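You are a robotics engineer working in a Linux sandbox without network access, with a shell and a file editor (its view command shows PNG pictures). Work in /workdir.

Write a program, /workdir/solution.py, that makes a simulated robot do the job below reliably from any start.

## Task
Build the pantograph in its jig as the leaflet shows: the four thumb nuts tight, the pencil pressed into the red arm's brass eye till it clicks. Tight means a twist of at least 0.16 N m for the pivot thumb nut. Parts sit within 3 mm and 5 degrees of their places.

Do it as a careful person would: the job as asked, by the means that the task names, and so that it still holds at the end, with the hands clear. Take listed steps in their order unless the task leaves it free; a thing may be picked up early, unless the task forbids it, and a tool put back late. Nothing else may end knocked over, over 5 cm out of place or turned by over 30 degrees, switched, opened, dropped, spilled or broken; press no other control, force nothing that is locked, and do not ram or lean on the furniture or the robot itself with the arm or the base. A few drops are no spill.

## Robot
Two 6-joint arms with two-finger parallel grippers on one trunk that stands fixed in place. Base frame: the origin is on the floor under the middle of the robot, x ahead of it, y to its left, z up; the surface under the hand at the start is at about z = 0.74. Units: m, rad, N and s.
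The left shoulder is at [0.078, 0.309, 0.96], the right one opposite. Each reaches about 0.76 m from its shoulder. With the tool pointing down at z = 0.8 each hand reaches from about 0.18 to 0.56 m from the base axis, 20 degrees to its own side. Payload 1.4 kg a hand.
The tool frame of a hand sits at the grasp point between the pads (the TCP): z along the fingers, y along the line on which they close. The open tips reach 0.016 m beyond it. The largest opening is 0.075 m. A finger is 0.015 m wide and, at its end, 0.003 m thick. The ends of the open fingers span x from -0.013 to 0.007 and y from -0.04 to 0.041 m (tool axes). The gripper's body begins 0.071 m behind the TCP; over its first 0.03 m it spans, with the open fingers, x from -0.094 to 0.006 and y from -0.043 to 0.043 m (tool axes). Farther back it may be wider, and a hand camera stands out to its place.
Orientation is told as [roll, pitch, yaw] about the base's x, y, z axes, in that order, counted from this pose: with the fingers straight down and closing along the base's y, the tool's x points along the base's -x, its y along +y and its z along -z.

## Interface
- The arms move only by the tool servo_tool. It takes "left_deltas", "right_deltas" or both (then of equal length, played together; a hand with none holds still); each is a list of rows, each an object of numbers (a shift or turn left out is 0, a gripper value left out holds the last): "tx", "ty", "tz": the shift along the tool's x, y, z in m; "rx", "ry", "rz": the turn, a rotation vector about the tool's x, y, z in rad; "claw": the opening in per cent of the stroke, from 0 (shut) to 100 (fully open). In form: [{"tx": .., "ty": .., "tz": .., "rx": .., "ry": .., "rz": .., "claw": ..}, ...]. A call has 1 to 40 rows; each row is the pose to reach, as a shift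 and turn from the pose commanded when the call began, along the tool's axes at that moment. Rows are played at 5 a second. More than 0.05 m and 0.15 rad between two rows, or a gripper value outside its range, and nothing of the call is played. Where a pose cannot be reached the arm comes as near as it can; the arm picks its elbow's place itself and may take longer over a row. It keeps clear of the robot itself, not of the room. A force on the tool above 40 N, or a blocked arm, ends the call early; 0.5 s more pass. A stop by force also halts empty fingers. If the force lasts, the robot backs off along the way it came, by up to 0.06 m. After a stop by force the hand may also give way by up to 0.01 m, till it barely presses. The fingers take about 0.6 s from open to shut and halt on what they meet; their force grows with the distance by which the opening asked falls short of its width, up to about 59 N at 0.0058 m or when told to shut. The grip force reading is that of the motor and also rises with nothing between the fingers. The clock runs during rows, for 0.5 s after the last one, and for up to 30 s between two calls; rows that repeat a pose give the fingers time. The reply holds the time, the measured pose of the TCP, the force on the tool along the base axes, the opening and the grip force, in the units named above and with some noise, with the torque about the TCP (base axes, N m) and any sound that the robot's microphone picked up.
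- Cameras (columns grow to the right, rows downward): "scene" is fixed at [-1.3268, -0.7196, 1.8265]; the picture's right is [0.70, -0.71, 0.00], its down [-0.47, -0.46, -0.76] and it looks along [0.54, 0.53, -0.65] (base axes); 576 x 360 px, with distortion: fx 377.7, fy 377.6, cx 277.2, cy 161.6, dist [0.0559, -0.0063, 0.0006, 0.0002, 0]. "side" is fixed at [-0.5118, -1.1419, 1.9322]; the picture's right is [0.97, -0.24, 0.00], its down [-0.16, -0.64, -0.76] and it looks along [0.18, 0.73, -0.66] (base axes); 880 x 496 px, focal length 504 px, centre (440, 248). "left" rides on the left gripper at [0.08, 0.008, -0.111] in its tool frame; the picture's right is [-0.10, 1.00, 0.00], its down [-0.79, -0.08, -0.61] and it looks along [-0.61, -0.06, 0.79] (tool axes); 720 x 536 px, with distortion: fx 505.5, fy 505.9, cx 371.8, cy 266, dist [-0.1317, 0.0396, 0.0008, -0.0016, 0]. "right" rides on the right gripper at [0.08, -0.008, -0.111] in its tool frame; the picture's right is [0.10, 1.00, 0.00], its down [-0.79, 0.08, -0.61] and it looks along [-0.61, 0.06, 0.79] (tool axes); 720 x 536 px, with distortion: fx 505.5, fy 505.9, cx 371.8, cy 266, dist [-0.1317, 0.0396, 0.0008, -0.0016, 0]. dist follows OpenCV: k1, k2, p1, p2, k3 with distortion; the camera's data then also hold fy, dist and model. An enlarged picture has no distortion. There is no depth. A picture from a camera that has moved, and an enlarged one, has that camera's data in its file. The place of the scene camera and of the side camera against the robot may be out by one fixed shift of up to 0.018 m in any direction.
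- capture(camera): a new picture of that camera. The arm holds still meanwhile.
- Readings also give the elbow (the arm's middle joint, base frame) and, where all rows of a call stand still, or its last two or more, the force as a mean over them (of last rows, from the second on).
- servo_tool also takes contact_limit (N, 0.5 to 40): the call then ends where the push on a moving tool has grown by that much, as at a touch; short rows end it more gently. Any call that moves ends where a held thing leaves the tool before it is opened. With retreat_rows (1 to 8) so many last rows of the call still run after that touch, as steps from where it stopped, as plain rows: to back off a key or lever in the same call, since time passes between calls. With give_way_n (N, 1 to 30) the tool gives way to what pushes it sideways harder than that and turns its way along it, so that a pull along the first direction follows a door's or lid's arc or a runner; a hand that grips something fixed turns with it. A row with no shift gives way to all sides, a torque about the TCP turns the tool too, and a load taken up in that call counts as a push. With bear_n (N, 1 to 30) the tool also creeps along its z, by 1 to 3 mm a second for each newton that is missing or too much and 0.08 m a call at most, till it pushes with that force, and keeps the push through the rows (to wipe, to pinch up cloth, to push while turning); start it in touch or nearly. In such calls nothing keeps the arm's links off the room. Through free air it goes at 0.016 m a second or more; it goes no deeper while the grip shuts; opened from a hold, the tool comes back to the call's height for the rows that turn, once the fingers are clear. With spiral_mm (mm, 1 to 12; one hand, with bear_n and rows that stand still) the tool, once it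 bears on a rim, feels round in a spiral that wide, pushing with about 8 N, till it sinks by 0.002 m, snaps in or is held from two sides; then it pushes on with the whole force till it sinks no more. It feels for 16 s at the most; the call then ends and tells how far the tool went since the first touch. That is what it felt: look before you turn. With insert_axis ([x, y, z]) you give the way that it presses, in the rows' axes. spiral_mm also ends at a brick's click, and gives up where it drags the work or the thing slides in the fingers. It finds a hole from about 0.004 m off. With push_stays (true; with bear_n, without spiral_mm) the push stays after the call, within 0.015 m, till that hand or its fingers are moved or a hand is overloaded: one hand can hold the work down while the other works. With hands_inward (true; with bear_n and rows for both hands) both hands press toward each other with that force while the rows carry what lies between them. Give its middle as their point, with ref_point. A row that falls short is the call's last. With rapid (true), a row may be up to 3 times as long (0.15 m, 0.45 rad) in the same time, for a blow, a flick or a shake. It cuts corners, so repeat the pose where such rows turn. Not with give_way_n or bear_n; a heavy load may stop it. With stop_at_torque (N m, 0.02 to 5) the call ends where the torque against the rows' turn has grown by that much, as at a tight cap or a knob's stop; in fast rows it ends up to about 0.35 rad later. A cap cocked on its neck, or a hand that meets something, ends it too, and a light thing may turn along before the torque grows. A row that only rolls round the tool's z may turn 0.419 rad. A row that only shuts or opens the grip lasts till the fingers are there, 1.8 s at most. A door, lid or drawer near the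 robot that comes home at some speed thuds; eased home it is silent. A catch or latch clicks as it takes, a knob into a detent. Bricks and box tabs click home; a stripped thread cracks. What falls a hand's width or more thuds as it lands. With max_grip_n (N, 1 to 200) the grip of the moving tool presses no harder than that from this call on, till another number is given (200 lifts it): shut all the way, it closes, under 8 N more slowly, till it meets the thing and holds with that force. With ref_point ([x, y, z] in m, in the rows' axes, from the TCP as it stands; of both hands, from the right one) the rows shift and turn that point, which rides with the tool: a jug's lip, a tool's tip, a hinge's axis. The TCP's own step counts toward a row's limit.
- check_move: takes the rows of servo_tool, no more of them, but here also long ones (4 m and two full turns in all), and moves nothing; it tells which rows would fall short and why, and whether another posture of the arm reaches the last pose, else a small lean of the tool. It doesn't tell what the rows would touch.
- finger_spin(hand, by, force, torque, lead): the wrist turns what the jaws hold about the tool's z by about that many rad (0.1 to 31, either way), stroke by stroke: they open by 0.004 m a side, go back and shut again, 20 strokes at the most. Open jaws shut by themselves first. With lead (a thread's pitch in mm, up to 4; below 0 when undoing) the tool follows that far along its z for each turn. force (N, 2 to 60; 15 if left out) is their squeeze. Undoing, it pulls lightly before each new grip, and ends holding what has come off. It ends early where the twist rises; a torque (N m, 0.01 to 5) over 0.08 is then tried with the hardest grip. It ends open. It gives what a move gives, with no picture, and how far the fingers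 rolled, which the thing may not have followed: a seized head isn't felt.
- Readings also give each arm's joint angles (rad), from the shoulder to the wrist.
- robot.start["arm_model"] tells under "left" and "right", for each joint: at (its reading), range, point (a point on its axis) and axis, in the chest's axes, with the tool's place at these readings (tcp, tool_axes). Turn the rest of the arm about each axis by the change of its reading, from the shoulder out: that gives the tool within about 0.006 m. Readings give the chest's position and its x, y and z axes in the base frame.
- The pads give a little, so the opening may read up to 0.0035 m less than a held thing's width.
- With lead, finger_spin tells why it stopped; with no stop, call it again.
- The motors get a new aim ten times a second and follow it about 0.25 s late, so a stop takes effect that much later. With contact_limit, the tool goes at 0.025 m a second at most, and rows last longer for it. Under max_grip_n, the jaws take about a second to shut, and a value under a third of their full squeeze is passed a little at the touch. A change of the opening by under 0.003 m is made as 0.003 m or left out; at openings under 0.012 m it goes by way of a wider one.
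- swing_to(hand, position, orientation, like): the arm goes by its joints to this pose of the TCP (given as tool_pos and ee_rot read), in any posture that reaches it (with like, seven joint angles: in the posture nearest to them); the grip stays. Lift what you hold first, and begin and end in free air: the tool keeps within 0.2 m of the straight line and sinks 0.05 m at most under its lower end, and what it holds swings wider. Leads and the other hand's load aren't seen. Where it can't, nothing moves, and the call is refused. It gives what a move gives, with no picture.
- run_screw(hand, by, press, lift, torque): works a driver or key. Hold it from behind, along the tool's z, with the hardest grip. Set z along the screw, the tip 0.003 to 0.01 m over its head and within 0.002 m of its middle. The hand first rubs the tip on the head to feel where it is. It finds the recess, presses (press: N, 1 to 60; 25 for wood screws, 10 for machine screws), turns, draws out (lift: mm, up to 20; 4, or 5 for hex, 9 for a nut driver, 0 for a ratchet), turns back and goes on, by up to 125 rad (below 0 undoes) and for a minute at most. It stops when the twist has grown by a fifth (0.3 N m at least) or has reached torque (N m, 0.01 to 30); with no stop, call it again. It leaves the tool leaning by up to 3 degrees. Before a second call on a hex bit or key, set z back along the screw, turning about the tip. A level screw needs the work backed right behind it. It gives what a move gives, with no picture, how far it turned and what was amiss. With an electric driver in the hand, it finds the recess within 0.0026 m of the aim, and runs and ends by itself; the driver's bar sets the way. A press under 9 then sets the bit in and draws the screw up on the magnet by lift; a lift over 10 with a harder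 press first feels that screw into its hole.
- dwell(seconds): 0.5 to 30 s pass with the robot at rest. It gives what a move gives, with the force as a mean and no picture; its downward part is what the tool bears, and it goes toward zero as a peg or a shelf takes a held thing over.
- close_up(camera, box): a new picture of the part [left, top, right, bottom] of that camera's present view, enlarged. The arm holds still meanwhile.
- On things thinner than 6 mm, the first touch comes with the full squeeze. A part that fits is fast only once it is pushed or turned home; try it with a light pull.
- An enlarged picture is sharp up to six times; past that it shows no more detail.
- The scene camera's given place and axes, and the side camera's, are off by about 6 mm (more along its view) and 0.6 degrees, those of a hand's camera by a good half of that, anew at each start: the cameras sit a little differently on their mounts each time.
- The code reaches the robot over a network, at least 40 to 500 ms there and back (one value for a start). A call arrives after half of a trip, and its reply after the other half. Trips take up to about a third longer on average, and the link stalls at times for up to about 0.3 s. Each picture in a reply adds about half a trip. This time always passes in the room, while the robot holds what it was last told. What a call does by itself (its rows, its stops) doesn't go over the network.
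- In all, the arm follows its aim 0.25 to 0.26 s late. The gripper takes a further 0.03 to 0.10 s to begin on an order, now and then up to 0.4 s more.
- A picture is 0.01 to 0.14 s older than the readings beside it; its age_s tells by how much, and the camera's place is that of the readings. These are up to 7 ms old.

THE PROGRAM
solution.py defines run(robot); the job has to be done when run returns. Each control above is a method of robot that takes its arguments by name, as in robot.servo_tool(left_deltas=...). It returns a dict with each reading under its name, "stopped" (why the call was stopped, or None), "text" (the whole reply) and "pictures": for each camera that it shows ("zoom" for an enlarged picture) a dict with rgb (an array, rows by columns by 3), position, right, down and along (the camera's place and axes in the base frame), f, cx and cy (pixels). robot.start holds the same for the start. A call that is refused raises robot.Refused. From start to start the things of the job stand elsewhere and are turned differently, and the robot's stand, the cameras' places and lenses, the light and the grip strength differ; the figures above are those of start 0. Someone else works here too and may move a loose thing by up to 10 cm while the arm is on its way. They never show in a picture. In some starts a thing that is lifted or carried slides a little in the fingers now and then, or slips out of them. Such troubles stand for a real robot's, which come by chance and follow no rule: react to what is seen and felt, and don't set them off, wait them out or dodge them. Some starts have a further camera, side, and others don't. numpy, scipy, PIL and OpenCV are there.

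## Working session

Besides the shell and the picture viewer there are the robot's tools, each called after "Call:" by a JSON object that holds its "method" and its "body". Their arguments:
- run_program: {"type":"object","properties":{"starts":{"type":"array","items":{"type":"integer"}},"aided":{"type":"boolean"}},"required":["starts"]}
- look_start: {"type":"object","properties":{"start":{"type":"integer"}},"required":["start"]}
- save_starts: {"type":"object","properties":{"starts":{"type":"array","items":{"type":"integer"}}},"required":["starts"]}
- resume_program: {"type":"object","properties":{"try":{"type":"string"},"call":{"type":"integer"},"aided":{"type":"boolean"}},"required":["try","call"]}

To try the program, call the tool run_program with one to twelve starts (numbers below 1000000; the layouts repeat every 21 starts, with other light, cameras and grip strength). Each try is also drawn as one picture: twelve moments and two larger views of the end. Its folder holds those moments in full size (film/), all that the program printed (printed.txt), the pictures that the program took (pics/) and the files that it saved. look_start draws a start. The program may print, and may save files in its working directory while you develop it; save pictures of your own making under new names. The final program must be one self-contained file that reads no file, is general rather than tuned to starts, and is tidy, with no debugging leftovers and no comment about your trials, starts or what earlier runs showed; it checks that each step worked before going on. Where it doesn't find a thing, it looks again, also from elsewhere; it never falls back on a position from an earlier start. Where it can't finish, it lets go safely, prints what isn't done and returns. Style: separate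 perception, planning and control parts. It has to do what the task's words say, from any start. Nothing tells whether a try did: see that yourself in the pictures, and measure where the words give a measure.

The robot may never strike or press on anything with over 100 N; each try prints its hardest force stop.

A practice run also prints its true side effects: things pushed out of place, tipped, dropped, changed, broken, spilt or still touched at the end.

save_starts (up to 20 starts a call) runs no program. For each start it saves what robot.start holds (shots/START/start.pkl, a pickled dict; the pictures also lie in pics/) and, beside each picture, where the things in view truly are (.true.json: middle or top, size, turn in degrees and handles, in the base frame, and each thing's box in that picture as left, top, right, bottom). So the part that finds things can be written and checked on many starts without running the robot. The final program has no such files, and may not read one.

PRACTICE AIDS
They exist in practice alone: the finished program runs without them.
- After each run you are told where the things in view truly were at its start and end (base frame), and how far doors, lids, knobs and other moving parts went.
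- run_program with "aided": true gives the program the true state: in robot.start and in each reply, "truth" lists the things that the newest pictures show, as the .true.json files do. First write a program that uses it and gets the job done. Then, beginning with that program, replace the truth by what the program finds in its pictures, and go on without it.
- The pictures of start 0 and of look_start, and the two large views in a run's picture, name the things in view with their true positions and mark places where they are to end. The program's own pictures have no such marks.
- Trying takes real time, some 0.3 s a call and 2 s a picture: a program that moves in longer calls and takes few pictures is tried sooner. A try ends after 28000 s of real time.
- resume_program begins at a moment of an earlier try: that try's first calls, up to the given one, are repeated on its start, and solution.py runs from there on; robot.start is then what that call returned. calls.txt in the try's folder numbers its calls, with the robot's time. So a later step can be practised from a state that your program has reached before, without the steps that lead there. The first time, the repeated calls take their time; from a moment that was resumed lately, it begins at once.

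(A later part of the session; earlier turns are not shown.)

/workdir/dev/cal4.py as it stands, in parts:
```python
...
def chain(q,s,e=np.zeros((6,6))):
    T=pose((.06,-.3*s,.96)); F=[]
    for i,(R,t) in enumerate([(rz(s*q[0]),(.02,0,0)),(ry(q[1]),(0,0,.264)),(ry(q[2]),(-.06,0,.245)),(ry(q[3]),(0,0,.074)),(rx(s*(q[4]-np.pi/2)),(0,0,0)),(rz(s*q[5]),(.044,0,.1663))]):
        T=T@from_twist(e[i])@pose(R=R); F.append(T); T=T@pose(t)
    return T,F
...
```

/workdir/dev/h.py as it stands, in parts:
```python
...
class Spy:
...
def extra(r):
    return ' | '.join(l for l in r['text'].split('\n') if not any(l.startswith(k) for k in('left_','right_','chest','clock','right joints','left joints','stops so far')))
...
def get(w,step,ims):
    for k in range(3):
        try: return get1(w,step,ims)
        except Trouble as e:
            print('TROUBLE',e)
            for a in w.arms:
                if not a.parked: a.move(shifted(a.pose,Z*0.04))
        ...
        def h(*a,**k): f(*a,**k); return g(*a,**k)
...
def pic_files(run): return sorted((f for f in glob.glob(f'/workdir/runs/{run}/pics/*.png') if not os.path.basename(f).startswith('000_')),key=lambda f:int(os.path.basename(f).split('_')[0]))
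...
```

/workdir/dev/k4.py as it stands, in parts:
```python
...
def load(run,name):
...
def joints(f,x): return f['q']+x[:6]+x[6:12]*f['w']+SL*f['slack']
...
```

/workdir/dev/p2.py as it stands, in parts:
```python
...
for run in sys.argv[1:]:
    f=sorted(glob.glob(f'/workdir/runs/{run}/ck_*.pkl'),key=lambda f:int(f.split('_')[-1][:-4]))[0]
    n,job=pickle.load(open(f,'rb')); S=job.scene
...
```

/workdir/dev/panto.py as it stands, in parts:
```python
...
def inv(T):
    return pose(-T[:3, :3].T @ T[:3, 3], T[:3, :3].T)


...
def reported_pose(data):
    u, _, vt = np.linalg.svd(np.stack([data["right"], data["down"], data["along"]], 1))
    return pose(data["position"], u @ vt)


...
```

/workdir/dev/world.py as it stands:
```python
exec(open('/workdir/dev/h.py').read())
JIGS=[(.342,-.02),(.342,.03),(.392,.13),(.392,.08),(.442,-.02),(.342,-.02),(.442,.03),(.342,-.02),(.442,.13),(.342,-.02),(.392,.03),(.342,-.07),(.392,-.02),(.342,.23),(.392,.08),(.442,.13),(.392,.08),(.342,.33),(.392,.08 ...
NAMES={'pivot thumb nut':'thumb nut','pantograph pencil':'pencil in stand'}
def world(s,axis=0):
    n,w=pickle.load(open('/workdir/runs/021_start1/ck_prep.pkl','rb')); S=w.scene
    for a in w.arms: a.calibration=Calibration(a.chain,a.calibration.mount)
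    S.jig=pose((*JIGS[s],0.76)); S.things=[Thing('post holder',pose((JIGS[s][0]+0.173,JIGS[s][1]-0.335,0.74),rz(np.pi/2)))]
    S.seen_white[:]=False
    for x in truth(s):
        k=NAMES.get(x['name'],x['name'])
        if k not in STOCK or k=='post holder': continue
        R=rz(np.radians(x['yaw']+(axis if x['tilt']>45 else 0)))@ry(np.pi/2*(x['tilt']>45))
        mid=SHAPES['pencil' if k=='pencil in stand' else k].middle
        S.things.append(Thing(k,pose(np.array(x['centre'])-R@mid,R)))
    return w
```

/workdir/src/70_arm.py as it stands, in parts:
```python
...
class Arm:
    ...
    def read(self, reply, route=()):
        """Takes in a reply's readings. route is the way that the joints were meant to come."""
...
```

```bash
cd /workdir; cat src/90_job.py; cat dev/h.py
```

```text
# ----------------------------------------------------------------------------
# The job: the leaflet's steps, each one checked, and what is done when one goes wrong
# ----------------------------------------------------------------------------

MOST_FAILURES = 10
SEATED_WITHIN = 0.002


def kinds_for(step):
    return ("pencil in stand", "pencil") if step.kind == "pencil" else (step.kind,)


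class Job(Fitter):
    def __init__(self, robot):
        super().__init__(robot)
        self.setbacks = (Trouble, robot.Refused)
        self.ready, self.done, self.failures = False, set(), Counter()
        self.last_place = None

    def choose(self, step):
        """The loose part that is best taken for a step, and its first move, if it can be grasped."""
        def enough():
            return self.scene.loose(*kinds_for(step))

        if not enough() and self.last_place is not None:
            self.seek(kinds_like(step.kind), self.last_place, enough)
        if not enough():
            self.survey(self.arms, kinds_like(step.kind), enough)
        if not enough():
            raise Trouble(f"no {step.kind} is found")
        options = [(thing, plan_move(self.scene, self.arms, thing, self.scene.jig @ step.place)) for thing in enough()]
        thing, move = min(options, key=lambda option: (option[1].cost if option[1] else 2 * AWKWARD) - 12 * min(option[0].score, 0.7))
        if thing.kind not in BARS and (move is None or move.strain > AWKWARD):
            pinch = plan_pinch(self.scene, self.arms, thing)
            if pinch and (move is None or pinch.strain < move.strain):
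                move = pinch
        return thing, move

    def find(self, step):
        """Chooses a part, and makes sure by a close look that it lies where it is thought to."""
        checked = []
        for _ in range(8):
            thing, move = self.choose(step)
            self.last_place = thing.middle
            if thing in checked:
                return thing, move
            if move:
                checked += [thing] + self.inspect(move.arm, thing, thing.pose @ move.grasp.tool)
            else:
                checked += [thing] + self.inspect(self.nearest_arm(thing.middle), thing)
        raise Trouble(f"no {step.kind} is found")

    def fetch(self, step):
        """Brings a part over its place, by way of the jig where it has to be taken anew."""
        for _ in range(6):
            thing, move = self.find(step)
            if move is None:
                self.scene.doubt(thing)
                break
            self.pick(thing, move)
            if move.goal is None:
                self.set_down(move.arm)
                continue
            self.carry(move.arm, move.goal)
            if move.final:
                return move
            self.lay_down(move.arm, move.goal)
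            self.let_go(move.arm)
        raise Trouble(f"the {step.kind} cannot be brought to its place")

    def height_in_place(self, arm, thing, step):
        """How far a thing stands above its place, or None if it is not seen there from any of three sides."""
        place = nearest_alike(thing.kind, self.scene.jig @ step.place, thing.pose)
        middle = apply(place, thing.shape.middle)
        for turn in (None, 0.4, -0.4):
            if turn is None:
                picture = self.look(arm)
            else:
                yaws = heading(middle - arm.chain.shoulder) + turn + np.linspace(-0.2, 0.2, 3)
                picture = self.go_and_look(arm, middle, 0.3 if thing.kind in BARS else 0.2, yaws)
            if picture is None:
                continue
            if thing.kind not in BARS:
                picture = self.look_closely(arm, picture, middle, 4300)
            fit = self.scene.measure_seated(picture, thing, place)
            off = apply(fit.pose, thing.shape.middle) - middle
            if fit.support > 0.55 and fit.count > 20 and norm(off[:2]) < 0.003:
                thing.pose = shifted(place, Z * off[2])
                return off[2]
        return None

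    def confirm(self, arm, thing, step):
        """Makes sure by sight that a thing sits in its place. An arm that hangs on its studs is pressed down."""
        height = self.height_in_place(arm, thing, step)
        if thing.kind in BARS and height is not None and height > SEATED_WITHIN:
            for stud in step.studs:
                spot = apply(inv(thing.pose), apply(self.scene.jig, SEAT[stud]))[0]
                arm = self.press(apply(thing.pose, (spot - np.copysign(0.03, spot), 0, ARM_THICKNESS)))
            height = self.height_in_place(arm, thing, step)
        if height is None or height > SEATED_WITHIN + 0.001:
            thing.seat = None
            raise Trouble(f"the {thing.kind} does not sit in its place")
        thing.pose, thing.seat = shifted(thing.pose, -Z * height), step.name

    def perform(self, step):
        {"pencil": self.fit_pencil, "thumb nut": self.fit_nut, "joint": self.bed_down}.get(step.kind, self.fit_part)(step)
        self.done.add(step.name)

    def place(self, step):
        """Puts a part in its place, unless it is there already. Tells the part, and a hand that is near it."""
        thing = self.scene.seated(step.name)
        if thing:
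            return thing, self.nearest_arm(thing.middle)
        move = self.fetch(step)
        thing = move.arm.held
        if step.studs:
            self.thread(move.arm, move.goal, step.studs)
        else:
            self.plug(move.arm, move.goal)
        thing.seat = step.name
        self.let_go(move.arm)
        return thing, move.arm

    def fit_part(self, step):
        thing, arm = self.place(step)
        self.confirm(arm, thing, step)

    def fit_nut(self, step):
        """A nut is lifted again only if it is seen perched on the stud's tip, as it may have caught the thread."""
        nut, arm = self.place(step)
        height = self.height_in_place(arm, nut, step)
        if height is None:
            self.scene.doubt(nut)
        elif height > THREAD_LENGTH + 0.0035:
            nut.seat = None
            raise Trouble("the nut is not on its stud")
        arm = self.tighten(nut, self.scene.jig @ step.place)
        if not self.is_down(arm, nut, step) and not self.is_down(self.press_nut(nut), nut, step):
            raise Trouble("the nut is not down on the arms")

    def is_down(self, arm, nut, step):
        height = self.height_in_place(arm, nut, step)
        return height is not None and height < SEATED_WITHIN + 0.0005

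    def press_nut(self, nut):
        return self.press(apply(nut.pose, Z * NUT_HEIGHT))

    def fit_pencil(self, step):
        """A pencil that already stands in the eye is not lifted again, as the whole frame might come with it."""
        pencil = self.scene.seated(step.name)
        if pencil:
            move = plan_move(self.scene, self.arms, pencil, pencil.pose)
            if move is None:
                raise Trouble("no hand can press the pencil")
            self.take_hold(pencil, move)
        else:
            move = self.fetch(step)
            pencil = move.arm.held
            self.enter_eye(move.arm, move.goal)
        pencil.seat = step.name
        if not self.press_home(move.arm, move.goal):
            self.confirm(move.arm, pencil, step)
            raise Trouble("the pencil does not click in")

    def bed_down(self, step):
        """The pencil's push levers the frame up, so each joint is pressed back into its socket."""
        nut_step = next(other for other in NUT_STEPS if other.studs == step.studs)
        nut = self.scene.seated(nut_step.name)
        if not self.is_down(self.press_nut(nut), nut, nut_step):
            raise Trouble("the joint does not go down in its socket")

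    def regroup(self, step):
        """After a setback: gets the hands empty and clear, and finds what has fallen."""
        for arm in self.arms:
            if arm.parked:
                continue
            arm.troubles.append(arm.pose)
            if arm.held is None:
                arm.move(shifted(arm.pose, Z * HOVER), 0.012, opening=arm.opening + FINGER_ROOM, fingers_first=True)
            elif arm.held.seat:
                self.let_go(arm)
            elif arm.empty:
                self.recover_fallen(arm, step)
            else:
                self.set_down(arm)

    def recover_fallen(self, arm, step):
        thing, arm.held = arm.held, None
        self.scene.things.remove(thing)
        self.last_place = thing.middle * (1, 1, 0) + Z * TABLE
        arm.move(shifted(arm.pose, Z * 0.03), opening=STROKE)
        near = norm(apply(self.scene.jig @ step.place, thing.shape.middle) - apply(thing.pose, thing.shape.middle)) < 0.06
        if near and self.height_in_place(arm, thing, step) is not None:
            thing.seat = step.name
            self.scene.things.append(thing)
            return
        count = len(self.scene.loose(thing.kind))
        self.seek(kinds_like(thing.kind), self.last_place, lambda: len(self.scene.loose(thing.kind)) > count)

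    def set_down(self, arm):
        arm.move(shifted(arm.pose, Z * 0.03), 0.008)
        goal = plan_set_down(self.scene, arm)
        if goal is None:
            goal = arm.taken_at
        self.carry(arm, goal)
        self.lay_down(arm, goal)
        self.let_go(arm)

    def next_step(self):
        """The step of the leaflet's first unfinished picture that has failed least."""
        for group in LEAFLET:
            steps = [step for step in group if step.name not in self.done]
            if steps:
                return min(steps, key=lambda step: self.failures[step.name] // 2)
        return None

    def build(self):
        upset = None
        while (step := self.next_step()) and self.failures[step.name] < MOST_FAILURES:
            try:
                if upset:
                    self.regroup(upset)
                    upset = None
                if not self.ready:
                    self.prepare()
                    self.ready = True
                self.perform(step)
            except self.setbacks as setback:
                print(f"{step.name}: {setback}")
                self.failures[step.name] += 1
                upset = step

    def withdraw(self):
        for arm in self.arms:
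            for action in (self.set_down, self.park) if arm.held else (self.park,):
                try:
                    action(arm)
                except self.setbacks as setback:
                    print(f"withdrawing the {arm.name} arm: {setback}")


def run(robot):
    job = Job(robot)
    job.build()
    job.withdraw()
    undone = [step.name for group in LEAFLET for step in group if step.name not in job.done]
    print("Not done: " + ", ".join(undone) if undone else "The pantograph is built.")
import sys; sys.path.insert(0,'/workdir/dev')
sys.dont_write_bytecode=True
import panto
from panto import *
import traceback
exec(open('/workdir/dev/dbg.py').read())
class Spy:
    def __init__(s,robot,n=0):
        s.r=robot; s.n=n; s.npic=0; s.start=robot.start; s.Refused=robot.Refused; s.log=[]; s.clock=0; s.truth=robot.start.get('truth')
    def __getattr__(s,name):
        if name.startswith('__'): raise AttributeError(name)
        f=getattr(s.r,name)
        def call(**kw):
            r=f(**kw); s.n+=1; s.npic+=name in('capture','close_up')
            s.clock=r.get('clock',s.clock); s.truth=r.get('truth',s.truth)
            s.log.append((s.n,name,kw,{k:v for k,v in r.items() if k!='pictures'}))
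            return r
        return call
def checkpoint(w,label):
    spy=w.arms[0].robot
    for a in w.arms: a.robot=None
    pickle.dump((spy.n,w),open(f'ck_{label}.pkl','wb'))
    for a in w.arms: a.robot=spy
    print(f'[ck {label} call {spy.n} t={spy.clock:.0f}]')
def restore(robot,path):
    n,w=pickle.load(open(path,'rb'))
    spy=Spy(robot,n)
    for a in w.arms: a.robot=spy; a.__dict__.setdefault('clicked',False); a.__dict__.setdefault('in_step',True)
    return spy,w
def savelog(spy): pickle.dump(spy.log,open('log.pkl','wb'))
def mm(v): return np.round(np.array(v)*1000,1)
def describe(T):
    return f'{mm(T[:3,3])} yaw {np.degrees(heading(T[:3,0])):.0f} tilt {np.degrees(np.arccos(np.clip(T[2,2],-1,1))):.1f}'
def tooldesc(T):
    return f'{mm(T[:3,3])} lean {np.degrees(np.arccos(np.clip(-T[2,2],-1,1))):.0f} yaw {np.degrees(heading(T[:3,1]))-90:.0f}'
def seat_pose(S,name): return S.jig@pose(SEAT[name]-Z*JIG_THICKNESS)
def near_truth(spy,kind,p):
    ts=[t for t in (spy.truth or []) if kind in t['name']]
    return min(ts,key=lambda t:norm(np.array(t['centre'])-p)) if ts else None
def tr(spy,kind,p):
    t=near_truth(spy,kind,p)
    return t and (t['centre'],t['yaw'],t['tilt'],t['foot_top_z'])
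def extra(r):
    return ' | '.join(l for l in r['text'].split('\n') if not any(l.startswith(k) for k in('left_','right_','chest','clock','right joints','left joints','stops so far')))
def choose(w,kind,goal):
    ms=[(plan_move(w.scene,w.arms,t,goal),t) for t in w.scene.loose(kind)]
    ms=[x for x in ms if x[0]]
    return min(ms,key=lambda x:x[0].cost)
def say(step,t,m):
    print(step.name,m.arm.name,'final' if m.final else 'RELAY',round(m.cost,1),m.grasp.width,tooldesc(t.pose@m.grasp.tool),'->',tooldesc(m.goal@m.grasp.tool))
def heldpic(arm):
    tp=tool_picture(arm,arm.last_picture); return draw(tp,[(shown(tp,arm.held.shape,arm.hold),(0,0,255))])
def seenpic(w,arm,t):
    p=w.scene.view(arm,arm.last_picture); return draw(p,[(shown(p,t.shape,t.pose),(0,0,255))])
def small(ims,n,name,k=0.5): montage([cv2.resize(i,None,fx=k,fy=k,interpolation=cv2.INTER_AREA) for i in ims],n,name)
def get(w,step,ims):
    for k in range(3):
        try: return get1(w,step,ims)
        except Trouble as e:
            print('TROUBLE',e)
            for a in w.arms:
                if not a.parked: a.move(shifted(a.pose,Z*0.04))
def get1(w,step,ims):
    goal=w.scene.jig@step.place
    while True:
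        m,t=choose(w,step.kind,goal); w.inspect(m.arm,t,t.pose@m.grasp.tool)
        m,t=choose(w,step.kind,goal); say(step,t,m); arm=m.arm
        ex=w.examine
        def spyex(arm,t):
            try: ex(arm,t)
            finally: ims.append(seenpic(w,arm,t)); print(' seen',describe(t.pose))
        w.examine=spyex
        try: w.pick(t,m)
        finally: del w.examine
        fit=w.carry(arm,m.goal,0.04); ims.append(heldpic(arm))
        print(' held',arm.opening,round(fit.support,2),fit.count,mm(to_twist(arm.hold@m.grasp.tool)))
        if m.final: return m,t
        w.lay_down(arm,m.goal); w.let_go(arm)
def trace(w,spy):
    """Prints what the skills do."""
    import functools
    def wrapm(cls,name,after):
        f=getattr(cls,name)
        if hasattr(f,'orig'): f=f.orig
        def g(self,*a,**k):
            r=f(self,*a,**k); after(self,r,*a); return r
        g.orig=f; setattr(cls,name,g)
    def pre(): return f'[{spy.n} {spy.clock:.0f}s]'
    wrapm(Worker,'check_hold',lambda s,fit,arm:print(pre(),'  hold',round(fit.support,2),fit.count,mm(to_twist(arm.hold@arm.grasp.tool)),arm.opening))
    def worked(arm,r,stages,point,*a):
        T=arm.load; print(pre(),'  work',mm(apply(inv(w.scene.jig),apply(T,point))),'tilt',round(np.degrees(np.arccos(np.clip(T[2,2],-1,1))),1),spy.log[-1][3][arm.name+'_contact_force'],extra(spy.log[-1][3]))
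    wrapm(Arm,'work',worked)
    def ran(arm,r,*a):
        kw=spy.log[-1][2]; rep=spy.log[-1][3]
        if kw.get('max_grip_n')==TURNING_GRIP: print(pre(),'  stroke',arm.twist,arm.opening,rep[arm.name+'_contact_force'],extra(rep))
        elif extra(rep): print(pre(),'  note',extra(rep))
    wrapm(Arm,'run',ran)
def short(T): return f'{np.round(T[:3,3]*1000).astype(int)} L{np.degrees(np.arccos(np.clip(-T[2,2],-1,1))):.0f} y{np.degrees(wrap(heading(T[:3,1])-np.pi/2)):.0f}'
def watch(job,spy,pics=True):
    """Logs what the job does, saves checkpoints and overlay pictures."""
    def pre(): return f'[{spy.n} {spy.clock:.0f}s]'
    def wrapm(cls,name,before=None,after=None):
        f=getattr(cls,name); f=getattr(f,'orig',f)
        def g(self,*a,**k):
            if before: before(self,*a)
            r=f(self,*a,**k)
            if after: after(self,r,*a)
            return r
        g.orig=f; setattr(cls,name,g)
    def wrapf(name,after):
        f=getattr(panto,name); f=getattr(f,'orig',f)
        def g(*a,**k):
            r=f(*a,**k); after(r,*a); return r
        g.orig=f; setattr(panto,name,g)
    os.makedirs('o',exist_ok=True)
    def save(tag,im): cv2.imwrite(f'o/{spy.n:04d}_{tag}.jpg',im)
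    def ck(self,step):
        sb=self.setbacks; self.setbacks=None
        checkpoint(self,f'{spy.n}'); self.setbacks=sb
        print(pre(),'STEP',step.name,flush=True); savelog(spy)
    wrapm(Job,'perform',ck)
    wrapm(Job,'regroup',lambda s,step:print(pre(),'REGROUP',[(a.name,a.held and a.held.kind,a.opening) for a in s.arms if not a.parked]))
    wrapm(Worker,'prepare',None,lambda s,r:print(pre(),'prepared',describe(s.scene.jig),[(t.kind[:8],round(t.score,2),*np.round(t.middle[:2]*100).astype(int).tolist()) for t in s.scene.things]))
    wrapm(Worker,'survey',lambda s,*a:print(pre(),'survey'))
    wrapm(Worker,'seek',lambda s,k,p,e:print(pre(),'seek',mm(p)))
    wrapm(Worker,'inspect',None,lambda s,r,arm,t,*a:None if t in r else print(pre(),' inspect: not seen',t.kind,mm(t.middle),t in s.scene.things))
    wrapm(Worker,'pick',lambda s,t,m:print(pre(),' pick',t.kind,round(t.score,2),m.arm.name,'final' if m.final else 'RELAY',round(m.cost,1),m.grasp.width,'rough'*m.grasp.rough,short(t.pose@m.grasp.tool),'->',m.goal is not None and short(m.goal@m.grasp.tool),'lying'*int(t.pose[2,2]<0.9)))
    wrapm(Worker,'press',lambda s,p,*a:print(pre(),' press',mm(apply(inv(s.scene.jig),p))))
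    def measured(s,fit,pic,mat,t):
        if fit is None: print(pre(),'  measure hidden'); save('meas',draw(pic,[(shown(pic,t.shape,t.pose),(0,0,255))])); return
        print(pre(),'  measure',t.kind,round(fit.support,2),fit.count,mm(fit.pose[:3,3]-t.pose[:3,3]),describe(fit.pose))
        save('meas',draw(pic,[(shown(pic,t.shape,fit.pose),(0,0,255))]))
    wrapm(Scene,'measure',None,measured)
    def seated(s,fit,pic,t,T):
        print(pre(),'  seated',t.kind,round(fit.support,2),fit.count,mm(apply(fit.pose,t.shape.middle)-apply(T,t.shape.middle)))
        save('seat',draw(pic,[(shown(pic,t.shape,fit.pose),(0,0,255))]))
    wrapm(Scene,'measure_seated',None,seated)
    def held(fit,arm,data):
        d=to_twist(fit.pose@arm.grasp.tool)
        print(pre(),'  hold',round(fit.support,2),fit.count,mm(d[:3]),np.round(np.degrees(d[3:]),1),arm.opening)
        tp=tool_picture(arm,data); save('hold',draw(tp,[(shown(tp,arm.held.shape,fit.pose),(0,0,255))]))
    wrapf('locate_held',held)
    def worked(arm,r,stages,point,*a):
        T=arm.load; print(pre(),'  work',mm(apply(inv(job.scene.jig),apply(T,point))),'tilt',round(np.degrees(np.arccos(np.clip(T[2,2],-1,1))),1),spy.log[-1][3][arm.name+'_contact_force'],extra(spy.log[-1][3]))
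    wrapm(Arm,'work',None,worked)
    strokes=[]
    def ran(arm,r,*a):
        rep=spy.log[-1][3]
        if extra(rep): print(pre(),'  note',extra(rep)[:200])
    wrapm(Arm,'run',None,ran)
    wrapf('plan_strokes',lambda p,*a:(strokes.clear(),print(pre(),' strokes',p and (p.arm.name,np.round(np.degrees(p[2:]))))))
    tw=getattr(Fitter.twist,'orig',Fitter.twist)
    def twist(arm,stroke,pad):
        n=len(spy.log); r=tw(arm,stroke,pad); rep=spy.log[n][3]
        strokes.append(f"{rep[arm.name+'_ft_torque'][2]:.2f}"+(f'!{np.linalg.norm(stroke-arm.q,axis=1).argmin()}/{len(stroke)}' if r else ''))
        if r and extra(rep).count('|'): print(pre(),'  note',extra(rep)[:250])
        return r
    twist.orig=tw; Fitter.twist=staticmethod(twist)
    tg=getattr(Fitter.tighten,'orig',Fitter.tighten)
    def tighten(s,*a):
        try: return tg(s,*a)
        finally: print(pre(),'  twists',' '.join(strokes))
    tighten.orig=tg; Fitter.tighten=tighten
def dump_cases(job,spy):
    """Saves the state at each perception call, to be run again offline."""
    import zlib
    os.makedirs('cases',exist_ok=True)
    def put(tag,pic,**kw):
        saved=[(a.robot,a.last_picture) for a in job.arms]; sb=job.setbacks; job.setbacks=None
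        for a in job.arms: a.robot=a.last_picture=None
        d=dict(kw,job=job,n=spy.n,npic=spy.npic,tag=tag,pose=pic and pic.pose,hidden=pic and pic.hidden)
        open(f'cases/{spy.n:04d}_{tag}.z','wb').write(zlib.compress(pickle.dumps(d),1))
        for a,(r,l) in zip(job.arms,saved): a.robot,a.last_picture=r,l
        job.setbacks=sb
    def hook(cls,name,f):
        g=getattr(cls,name)
        def h(*a,**k): f(*a,**k); return g(*a,**k)
        h.orig=getattr(g,'orig',g); setattr(cls,name,h)
    hook(Scene,'search',lambda s,arm,pic,kinds,*a,**k:put('search',pic,arm=arm,kinds=tuple(kinds),caller=sys._getframe(2).f_code.co_name))
    hook(Scene,'measure',lambda s,pic,mat,t:put('measure',pic,thing=t,T=t.pose))
    hook(Scene,'measure_seated',lambda s,pic,t,T,*a,**k:put('seated',pic,thing=t,T=T))
    hook(panto,'locate_held',lambda arm,data:put('held',None,arm=arm))
def case(run,n,tag=''):
    import zlib,types
    f=n if isinstance(n,str) else glob.glob(f'/workdir/runs/{run}/cases/{n:04d}_{tag}*.z')[0]
    c=types.SimpleNamespace(**pickle.loads(zlib.decompress(open(f,'rb').read())))
    c.run=run; c.data=load_pic(pic_files(run)[c.npic-1]); c.scene=c.job.scene
    if c.pose is not None: c.pic=Picture(c.data,c.pose); c.pic.hidden=c.hidden
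    return c
def pic_files(run): return sorted((f for f in glob.glob(f'/workdir/runs/{run}/pics/*.png') if not os.path.basename(f).startswith('000_')),key=lambda f:int(os.path.basename(f).split('_')[0]))
def load_pic(f):
    d=json.load(open(f[:-4]+'.json')); d['rgb']=cv2.imread(f)[...,::-1].copy(); return d
def play(robot,path=None,until=None,most=None):
    if most: panto.MOST_FAILURES=most
    if path:
        spy,job=restore(robot,path); job.setbacks=(Trouble,robot.Refused)
    else:
        spy=Spy(robot); job=Job(spy)
    watch(job,spy); dump_cases(job,spy)
    if until:
        ns=Job.next_step
        Job.next_step=lambda s:None if until in s.done else ns(s)
    try:
        job.build(); job.withdraw()
    except Exception:
        traceback.print_exc(file=sys.stdout)
    savelog(spy)
    out=sys.stdout
    print(' '*6000+'RESULT',f'{spy.clock:.0f}s',dict(job.failures),'undone',[s.name for g in LEAFLET for s in g if s.name not in job.done])
```

```bash
cd /workdir; cat dev/p4.py; cat dev/lg.py; python dev/lg.py 047_start44 126 136 | cut -c1-400; cat dev/t9; cat dev/t9.py | head -80
```

```text
exec(open('/workdir/dev/h.py').read())
run,ck,kind=sys.argv[1:4]
n,job=pickle.load(open(f'/workdir/runs/{run}/ck_{ck}.pkl','rb')); S=job.scene
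t=max(S.loose(kind),key=lambda t:t.middle[0]); print(describe(t.pose), np.round(t.pose[:3,2],2))
ter=Terrain(S,t); arm=job.arms[0]; sh=apply(arm.calibration.base(arm.calibration.x),arm.chain.shoulder)
az=heading(t.middle-sh); print('r',norm((t.middle-sh)[:2]),np.degrees(az))
top=apply(t.pose,t.shape.corners)[:,2].max()
for spin in (0,-.4,.4,-.75,.75,-1.1,1.1,-1.57,1.57):
    txt=f'spin {spin:5.2f}'
    for below in (0.0,0.004,0.008):
        best=(-1,0,0)
        for lean in range(40,85,1):
          for yaw in (0,-.15,.15):
            R=tool_turn(az+yaw,np.radians(lean))@rz(spin)
            d=np.arange(-0.05,0.04,0.001)
            P=np.r_[t.middle[:2],top-below]+d[:,None]*level(az)-R@(0,0,0.013)
            T=np.tile(pose(R=R),(len(d),1,1)); T[:,:3,3]=P
            ok=joint_room(arm.calibration.motors(T))>0
            if not ok.any(): continue
            k=np.flatnonzero(ok)[-1]
            body=ter.over(apply(T[k],hand_points(0.018)[1]))[:,1].min()
            if body>0.002 and d[k]>best[0]: best=(d[k],lean,yaw)
        txt+=f' | {below*1000:.0f} below: past {best[0]*1000:4.0f} L{best[1]} y{best[2]:5.2f}'
    print(txt)
import pickle,sys,numpy as np
run,a,b=sys.argv[1],int(sys.argv[2]),int(sys.argv[3])
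only=sys.argv[4] if len(sys.argv)>4 else None
for n,name,kw,r in pickle.load(open(f'/workdir/runs/{run}/log.pkl','rb')):
    if a<=n<=b:
        if name in('capture','close_up'):
            if not only: print(n,name,kw.get('camera'))
            continue
        if only and only not in kw: continue
        h=kw.get('hand') or ('left' if 'left_deltas' in kw else 'right'); rows=kw.get(h+'_deltas',[])
        print(n,f"{r['clock']:.0f}",name[:5],h[0],len(rows),'claw',rows and rows[-1].get('claw') is not None and round(rows[-1]['claw']*.75),'p',np.round(np.array(r[h+'_tool_pos'])*1000,1).tolist(),'r',np.round(np.degrees(r[h+'_ee_rot'])).astype(int).tolist(),'F',r[h+'_contact_force'],'T',r[h+'_ft_torque'],'o',r[h+'_opening'],r[h+'_finger_force'],r.get('heard') or '',(r['stopped'] or '')[:70])
126 capture right
127 close_up right
128 296 servo r 9 claw 75 p [539.7, -172.1, 932.2] r [3, -13, 18] F [3.4, 1.3, 1.4] T [0.02, 0.04, 0.01] o 0.075 0.0  
129 300 servo r 8 claw 75 p [610.1, -146.3, 842.5] r [3, -25, 17] F [-6.9, -1.7, -0.4] T [-0.05, 0.02, 0.01] o 0.075 0.1  
130 capture right
131 close_up right
132 306 servo r 8 claw 75 p [569.9, -160.2, 815.3] r [3, -12, 17] F [5.1, 2.0, 0.8] T [0.0, 0.02, -0.01] o 0.075 0.1  
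133 310 servo r 8 claw 75 p [561.8, -96.3, 918.2] r [1, -31, 2] F [-5.4, -2.5, -1.8] T [0.01, -0.04, 0.05] o 0.075 0.1  
134 capture right
135 close_up right
136 314 servo r 8 claw 75 p [612.2, -110.7, 820.7] r [1, -39, 7] F [-0.5, -0.6, 1.3] T [0.0, 0.03, -0.02] o 0.075 0.0  
export OMP_NUM_THREADS=1 OPENBLAS_NUM_THREADS=1; cd /workdir; rm -f /tmp/t9_*.pkl
python dev/t9.py 0 2 "$@" & python dev/t9.py 1 2 "$@"; wait; python dev/t9s.py
"""Detector regression on the first survey of runs: t9.py part parts [run globs]"""
exec(open('/workdir/dev/world.py').read())
part,parts=int(sys.argv[1]),int(sys.argv[2]); out=[]
runs=sorted(r for g in (sys.argv[3:] or ['043*','047*']) for r in glob.glob('/workdir/runs/'+g))
for R in runs[part::parts]:
    run=R.split('/')[-1]; s=int(run.split('start')[1])%21
    for f in sorted(glob.glob(R+'/cases/*_search.z')):
        c=case(run,f)
        if c.job.ready: break
        S=c.scene; G=S.jig@inv(pose((*JIGS[s],0.76))); p=c.pic; M=S.materials(c.arm,p); t0=time.time()
        F=[x for x in find_things(p,M,lambda q:S.floor_at(p,q),SMALL_KINDS,SHAPES['prop'].at(S.jig@PROP)) if x.kind not in BARS and x.kind!='post holder']
        dt=time.time()-t0
        TT=[(NAMES.get(x['name'],x['name']),apply(G,x['centre']),x) for x in truth(s)]; TT=[x for x in TT if x[0] in SMALL_KINDS and x[0]!='post holder']
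        used=set()
        for x in F:
            m=apply(x.pose,SHAPES['pencil' if x.kind=='pencil in stand' else x.kind].middle); d=norm(m-p.eye)
            if d>0.5: continue
            k=[j for j,(kind,q,_) in enumerate(TT) if kind==x.kind and norm(q-m)<0.028]
            wrong=bool(k) and (TT[k[0]][2]['tilt']>45)!=(x.pose[2,2]<0.7)
            used|=set(k); im=draw(p,[(shown(p,SHAPES[x.kind],x.pose),(0,0,255))],k=1,mask=False,crop=(m,60))
            out.append(dict(run=run,n=c.n,what='pose' if wrong else 'ok' if k else 'fp',kind=x.kind,score=x.score,d=d,im=im,id=k and k[0],dt=dt))
        for j,(kind,q,x) in enumerate(TT):
            pts=q+box_corners(-np.ones(3)*0.012,np.ones(3)*0.012)
            if j not in used and p.shows(p.project(pts)).all() and norm(q-p.eye)<0.48 and (q-p.eye)@p.pose[:3,2]>0:
                out.append(dict(run=run,n=c.n,what='miss',kind=kind,score=0,d=norm(q-p.eye),im=draw(p,[],k=1,crop=(q,60)),id=j,dt=dt))
pickle.dump(out,open(f'/tmp/t9_{part}.pkl','wb'))
```

```bash
cd /workdir; cat > /tmp/q1.py <<'E'
exec(open('/workdir/dev/h.py').read())
run='047_start44'
log=pickle.load(open(f'/workdir/runs/{run}/log.pkl','rb'))
n,job=pickle.load(open(sorted(glob.glob(f'/workdir/runs/{run}/ck_*.pkl'))[0],'rb'))
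arm=job.arms[0]
files=pic_files(run); k=0; lastq=None
for n,name,kw,r in log:
    if name in('capture','close_up'):
        f=files[k]; k+=1
        if 118<=n<=150:
            d=json.load(open(f[:-4]+'.json')); q=arm.chain.joints(reported_pose(d)@inv(arm.calibration.mount))
            print(n,name,np.round(q,3),d.get('age_s'),{a:b for a,b in r.items() if a not in('text',)} if n in(130,) else '')
    elif 118<=n<=150:
        print(n,name,np.round(np.delete(r['right_joint angles'],2),3),r['clock'],r['right_contact_force'],extra(r)[:150])
E
python /tmp/q1.py
```

```text
118 servo_tool [-0.6 -0.   1.6  1.4  1.6  0. ] 269.4 [1.1, -2.0, 1.3] 
119 servo_tool [-0.6 -0.   1.6  1.4  1.6  0. ] 274.6 [1.9, 0.3, 1.1] 
120 servo_tool [-0.6 -0.   1.6  1.4  1.6  0. ] 276.2 [1.8, -2.1, 0.7] 
121 servo_tool [-0.6 -0.   1.6  1.4  1.6  0. ] 278.0 [1.5, -1.4, 0.8] 
122 capture [1.  1.5 0.2 1.  2.5 1.3] 0.027 
123 servo_tool [-0.6 -0.   1.6  1.4  1.6  0. ] 284.9 [0.4, -0.2, 0.5] 
124 swing_to [-0.6 -0.   1.6  1.4  1.6  0. ] 285.8 [-1.7, 0.7, -1.9] 
125 servo_tool [ 0.2  0.9  0.6  1.1  1.5 -0.1] 290.4 [1.3, -0.1, 1.5] 
126 capture [ 0.2  0.9  0.6  1.1  1.5 -0.1] 0.021 
127 close_up [ 0.2  0.9  0.6  1.1  1.5 -0.1] 0.039 
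128 servo_tool [ 0.2  1.1  0.4  1.5  1.5 -0.1] 296.1 [3.4, 1.3, 1.4] 
129 servo_tool [ 0.3  1.1  0.7  0.9  1.5 -0. ] 299.7 [-6.9, -1.7, -0.4] 
130 capture [ 0.3  1.1  0.7  0.9  1.5 -0. ] 0.023 {'stopped': None, 'taken': ''}
131 close_up [ 0.3  1.1  0.7  0.9  1.5 -0. ] 0.041 
132 servo_tool [ 0.3  1.3  0.5  1.2  1.5 -0. ] 305.7 [5.1, 2.0, 0.8] 
133 servo_tool [0.4 0.8 1.  0.8 1.8 0.3] 309.5 [-5.4, -2.5, -1.8] 
134 capture [0.4 0.8 1.  0.8 1.8 0.3] 0.043 
135 close_up [0.4 0.8 1.  0.8 1.8 0.3] 0.052 
136 servo_tool [0.4 0.9 1.2 0.3 1.7 0.2] 314.1 [-0.5, -0.6, 1.3] 
137 capture [0.4 0.9 1.2 0.3 1.7 0.2] 0.029 
138 servo_tool [0.4 1.  0.7 1.2 1.7 0.3] 320.0 [4.9, 1.4, 0.7] 
139 capture [0.4 1.  0.7 1.2 1.7 0.3] 0.021 
140 close_up [0.4 1.  0.7 1.2 1.7 0.3] 0.037 
141 servo_tool [0.4 1.1 0.5 1.4 1.7 0.3] 326.5 [3.5, 2.1, 0.7] 
142 servo_tool [ 0.2  0.9  0.7  1.1  1.5 -0.1] 330.1 [-4.9, -1.2, -2.1] 
143 capture [ 0.2  0.9  0.7  1.1  1.5 -0.1] 0.024 
144 close_up [ 0.2  0.9  0.7  1.1  1.5 -0.1] 0.043 
145 servo_tool [0.4 0.8 1.4 0.2 1.7 0.2] 336.3 [1.9, -0.4, 0.3] 
146 capture [0.4 0.8 1.4 0.2 1.7 0.2] 0.036 
147 servo_tool [ 0.2  0.9  0.7  1.1  1.5 -0.1] 342.0 [1.6, 0.9, 0.4] 
148 capture [ 0.2  0.9  0.7  1.1  1.5 -0.1] 0.045 
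149 close_up [ 0.2  0.9  0.7  1.1  1.5 -0.1] 0.02 
150 servo_tool [-0.6 -0.   1.6  1.4  1.6  0. ] 350.2 [3.1, -1.0, 2.1] 
```

```bash
cd /workdir; cat dev/mp.py; python dev/mp.py 2 600 047_start44:126,143,148,130; dev/pl 047_start44 '1,60' 200 | sed -n 20,60p
```

```text
exec(open('/workdir/dev/h.py').read())
# mp.py cols width run:callnumber,...   raw pictures by call number
cols,w=int(sys.argv[1]),int(sys.argv[2]); ims=[]
for a in sys.argv[3:]:
    run,ns=a.split(':')
    if '_' not in run: run=sorted(glob.glob(f'/workdir/runs/*_start{run}'))[-1].split('/')[-1]
    calls=[n for n,name,kw,r in pickle.load(open(f'/workdir/runs/{run}/log.pkl','rb')) if name in('capture','close_up')]
    fs=pic_files(run)
    for n in ns.split(','):
        k=max(i for i,c in enumerate(calls) if c<=int(n))
        im=cv2.imread(fs[k])[::-1,::-1]; im=cv2.resize(im,(w,w*536//720),interpolation=cv2.INTER_AREA); cv2.putText(im,f'{run[4:]} {calls[k]}',(5,20),0,0.6,(255,0,255),2); ims.append(im)
while len(ims)%cols: ims.append(ims[0]*0)
cv2.imwrite('/workdir/m1.png',np.vstack([np.hstack(ims[i:i+cols]) for i in range(0,len(ims),cols)]))
[128 296s] STEP right
[131 300s]  inspect: not seen pivot post [ 743.3 -104.2  758.9] True
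right: the pivot post cannot be brought to its place
[131 300s] REGROUP [('right', None, 0.075)]
[132 306s] STEP right
[135 310s]  inspect: not seen pivot post [766.9 -95.8 759.1] False
[135 310s] seek [766.9 -95.8 759.1]
right: the pivot post cannot be brought to its place
[140 320s] REGROUP [('right', None, 0.075)]
[141 326s] STEP right
[144 330s]  inspect: not seen pivot post [ 743.9 -103.5  758.9] False
[144 330s] seek [ 743.9 -103.5  758.9]
right: the pivot post cannot be brought to its place
RESULT 353s {'right': 4} undone ['right', 'anchor', 'tracer', 'yellow arm', 'lower link', 'red arm', 'upper link', 'far nut', 'left nut', 'right nut', 'tracer nut', 'pencil', 'far joint', 'left joint'
```

View /workdir/m1.png

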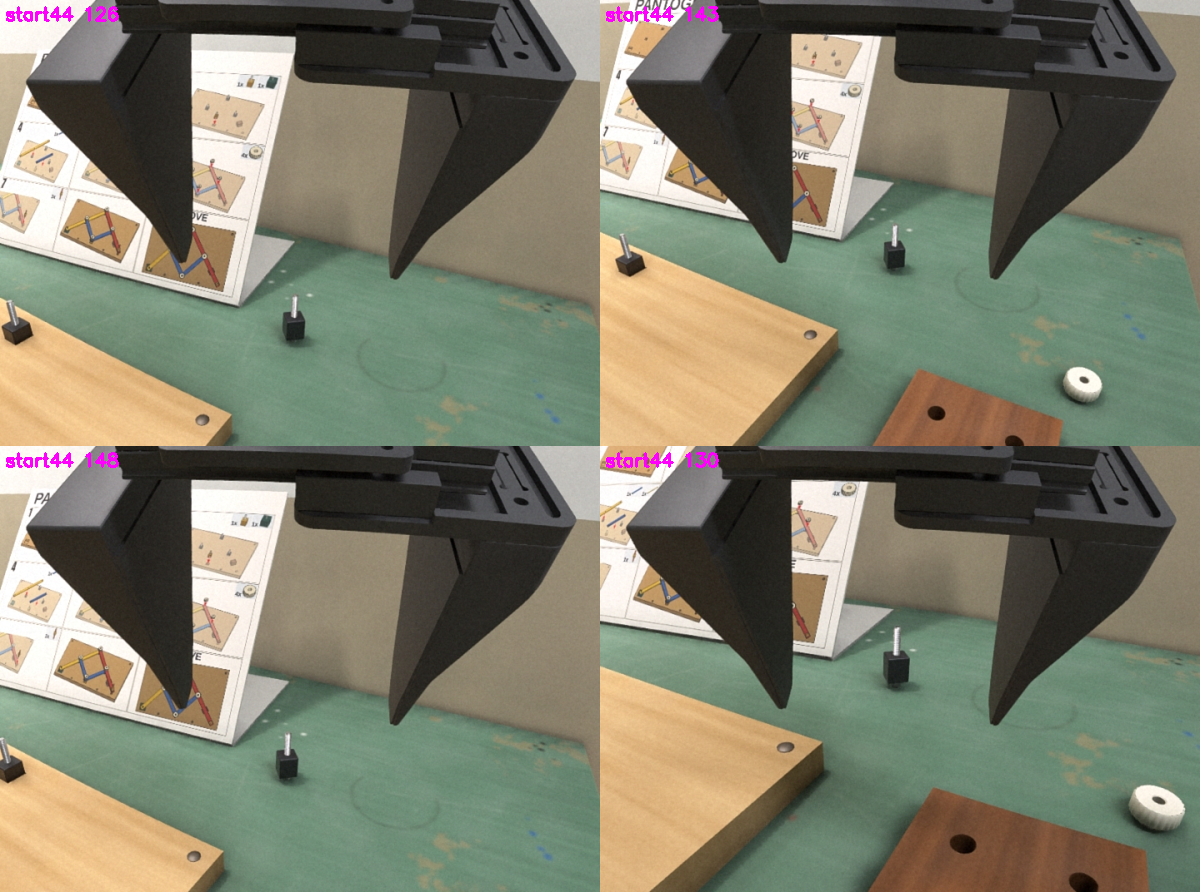

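```bash
cd /workdir; cp -r src /tmp/src_047; grep -n "shifted(arm.pose\|shifted(tool" src/*.py; cat dev/ed.py; cat dev/m1.py; cat dev/lay.py | head -30; python dev/lay.py | cut -c1-260
```

```text
src/64_planner.py:159:        options.append(Press(costs.min(), arm, shifted(tools[costs.argmin()], -Z * 0.004)))
src/80_worker.py:105:            raised = shifted(arm.pose, Z * (1.04 - arm.pose[2, 3]))
src/80_worker.py:174:            move.arm.move(shifted(tool, Z * 0.06), 0.005)
src/80_worker.py:176:            move.arm.move(shifted(tool, Z * HOVER), 0.012)
src/80_worker.py:188:        arm.move(shifted(arm.pose, Z * HOVER), 0.012)
src/80_worker.py:213:        arm.move(shifted(arm.pose, Z * HOVER), 0.012)
src/85_skills.py:41:            arm.move(shifted(arm.pose, Z * 0.022), 0.004)
src/85_skills.py:60:            arm.move(shifted(arm.pose, Z * 0.022), 0.004)
src/85_skills.py:98:                arm.move(shifted(arm.pose, Z * HOVER), 0.012)
src/85_skills.py:110:            arm.move(shifted(arm.pose, Z * 0.015), 0.005)
src/90_job.py:179:                arm.move(shifted(arm.pose, Z * HOVER), 0.012, opening=arm.opening + FINGER_ROOM, fingers_first=True)
src/90_job.py:191:        arm.move(shifted(arm.pose, Z * 0.03), opening=STROKE)
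src/90_job.py:201:        arm.move(shifted(arm.pose, Z * 0.03), 0.008)
def sub(path, old, new):
    path='/workdir/src/'+path; s=open(path).read()
    assert s.count(old)==1, (path, s.count(old), old)
    open(path,'w').write(s.replace(old,new))
def cut(path, first, last, new):
    """Replaces from the text first up to (not including) the text last; None is the end."""
    path='/workdir/src/'+path; s=open(path).read()
    assert s.count(first)==1, (path, s.count(first), first)
    a=s.index(first); b=len(s) if last is None else s.index(last,a+1)
    open(path,'w').write(s[:a]+new+s[b:])
import re,glob,sys,cv2,numpy as np
exec(open('/workdir/dev/dbg.py').read())
pat,tag,lim,out=sys.argv[1],sys.argv[2],float(sys.argv[3]),[]
skip=int(sys.argv[4]) if len(sys.argv)>4 else 0
word={'meas':'measure','seat':'seated','hold':'hold'}[tag]
for d in sorted(glob.glob(f'/workdir/runs/{pat}')):
    for l in open(d+'/printed.txt'):
        m=re.match(r'\[(\d+) \d+s\]   '+word+r' ([a-z ]*?) ?([\d.]+) (\d+) ',l)
        if m and float(m[3])<lim: out.append((d,int(m[1]),m[2],m[3]))
print(len(out)); ims=[]
for d,n,k,s in out[skip:skip+20]:
    im=cv2.imread(f'{d}/o/{n:04d}_{tag}.jpg'); im=cv2.resize(im,(360,270),interpolation=cv2.INTER_AREA)
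    cv2.putText(im,f"{d.split('start')[1]}:{n} {k} {s}",(5,16),0,0.55,(0,255,255),2); ims.append(im)
montage(ims,5,'/tmp/c1.png')
import json,pickle,numpy as np
for s in range(21):
    T={}
    import glob
    seen=[]
    for f in glob.glob(f'shots/{s}/pics/*.true.json'):
        for x in json.load(open(f))['things']:
            if not any(x['centre']==y['centre'] and x['name']==y['name'] for y in seen): seen.append(x)
    g=lambda n:' '.join(f"({x['centre'][0]*100:.0f},{x['centre'][1]*100:.0f}"+(f" L{x['yaw']:.0f}" if x['tilt']>3 else '')+')' for x in seen if x['name']==n)
    a=[x for x in seen if x['name']=='anchor arm'][0]
    print(s,'P',g('pivot post'),'T',g('tracer post'),'A',g('anchor block'),'N',g('pivot thumb nut'),'pen',g('pantograph pencil'),'Y',g('anchor arm'),a['yaw'])
0 P (66,-38) (45,-11 L30) (62,2) T (40,-34 L-14) A (29,-43) N (62,-25) (61,-31) (32,-31) (27,-16) pen (38,-45) Y (43,28) 168.0
1 P (66,-7) (40,-28) (64,-43) T (33,-35 L130) A (62,-21) N (37,-33) (30,-42) (51,-21) (73,-31) pen (46,-43) Y (41,33) 166.0
2 P (76,-7) (65,-7) (59,-12) T (42,-20 L96) A (40,-28) N (34,5) (68,-26) (35,-16) (34,-4) pen (49,-32) Y (47,42) 156.0
3 P (41,-38) (72,-29) (38,-33 L-22) T (44,-25 L122) A (33,14) N (43,-19) (42,-28) (35,-25) (62,-37) pen (48,-35) Y (44,36) 180.0
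4 P (72,-39) (58,-26) (45,-27) T (75,-22 L-165) A (81,-27) N (74,-44) (45,-48) (49,-33) (37,-6) pen (43,-41) Y (56,26) 179.0
5 P (28,-41) (40,-29) (42,-33) T (54,-24 L91) A (35,-32) N (29,-33) (27,-7) (44,-47) (66,-29) pen (52,-47) Y (55,26) -166.0
6 P (70,-7) (74,-4 L62) (42,-25) T (63,-21 L74) A (74,-34) N (59,-38) (40,-43) (39,-19) (37,-31) pen (52,-40) Y (56,30) 180.0
7 P (36,-39) (36,-30) (68,-27) T (69,-36 L-59) A (49,-45) N (30,-37) (31,-28) (61,-44) (40,-28) pen (42,-45) Y (39,28) 167.0
8 P (39,-13) (44,-24) (75,10) T (48,-27 L35) A (38,-1) N (71,-11) (75,-30) (40,-20) pen (60,-31) Y (47,42) 156.0
9 P (61,-38) (41,-36) (60,-27) T (63,-10 L140) A (68,-41) N (36,-33) (54,-27) (50,-45) (30,-29) pen (35,-42) Y (56,25) 176.0
10 P (78,-37) (52,-22) (42,-37) T (70,4 L-76) A (34,-30) N (67,-15) (37,-38) (34,-14) (35,-25) pen (42,-28) Y (52,32) -165.0
11 P (64,-31) (55,-30) (61,-35) T (40,-41 L107) A (38,-34) N (65,-11) (31,-42) (66,-46) (45,-31) pen (41,-52) Y (46,21) -165.0
12 P (77,-31) (38,-32) (48,-48) T (45,-42 L22) A (33,-4) N (74,-24) (33,-36) (36,-27) (36,-45) pen (43,-48) Y (47,27) 169.0
13 P (30,21) (32,-3) (44,-2) T (62,13 L130) A (29,3) N (27,-5) (37,-3) (50,-1) (64,-4) pen (40,-10) Y (49,49) 180.0
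14 P (57,-17 L-6) (65,-6) (47,-30) T (45,-21 L-156) A (65,-35) N (40,-31) (32,-18) (46,-18) (44,-36) pen (57,-37) Y (46,37) 155.0
15 P (59,-32) (52,-12) (43,-22) T (51,-16 L-19) A (38,2) N (62,-12) (39,-14) (38,-32) (47,-16) pen (50,-26) Y (49,42) -158.0
16 P (70,-23) (37,-28) (45,-20) T (49,-33 L33) A (33,3) N (43,-35) (35,-37) (36,-23) (56,-34) pen (44,-28) Y (55,40) -151.0
17 P (68,1) (63,38 L-85) (41,-10) T (29,10 L172) A (32,4) N (41,3) (45,8) (63,18) (52,-13) pen (33,-4) Y (39,63) -170.0
18 P (66,-33) (41,-20 L-7) (69,7) T (60,-18 L158) A (34,-3) N (38,-21) (42,-28) (50,-36) (47,-25) pen (56,-36) Y (50,38) 173.0
19 P (48,-29 L143) (38,-41) (44,-32) T (44,-27 L-165) A (76,-30) N (36,-29) (35,-16) (35,-37) (46,-29) pen (45,-41) Y (40,29) 156.0
20 P (57,-44) (66,-36) (36,-41) T (31,-31 L-28) A (64,-22) N (52,-41) (46,-28) (54,-20) (32,-9) pen (46,-40) Y (50,30) 180.0
```

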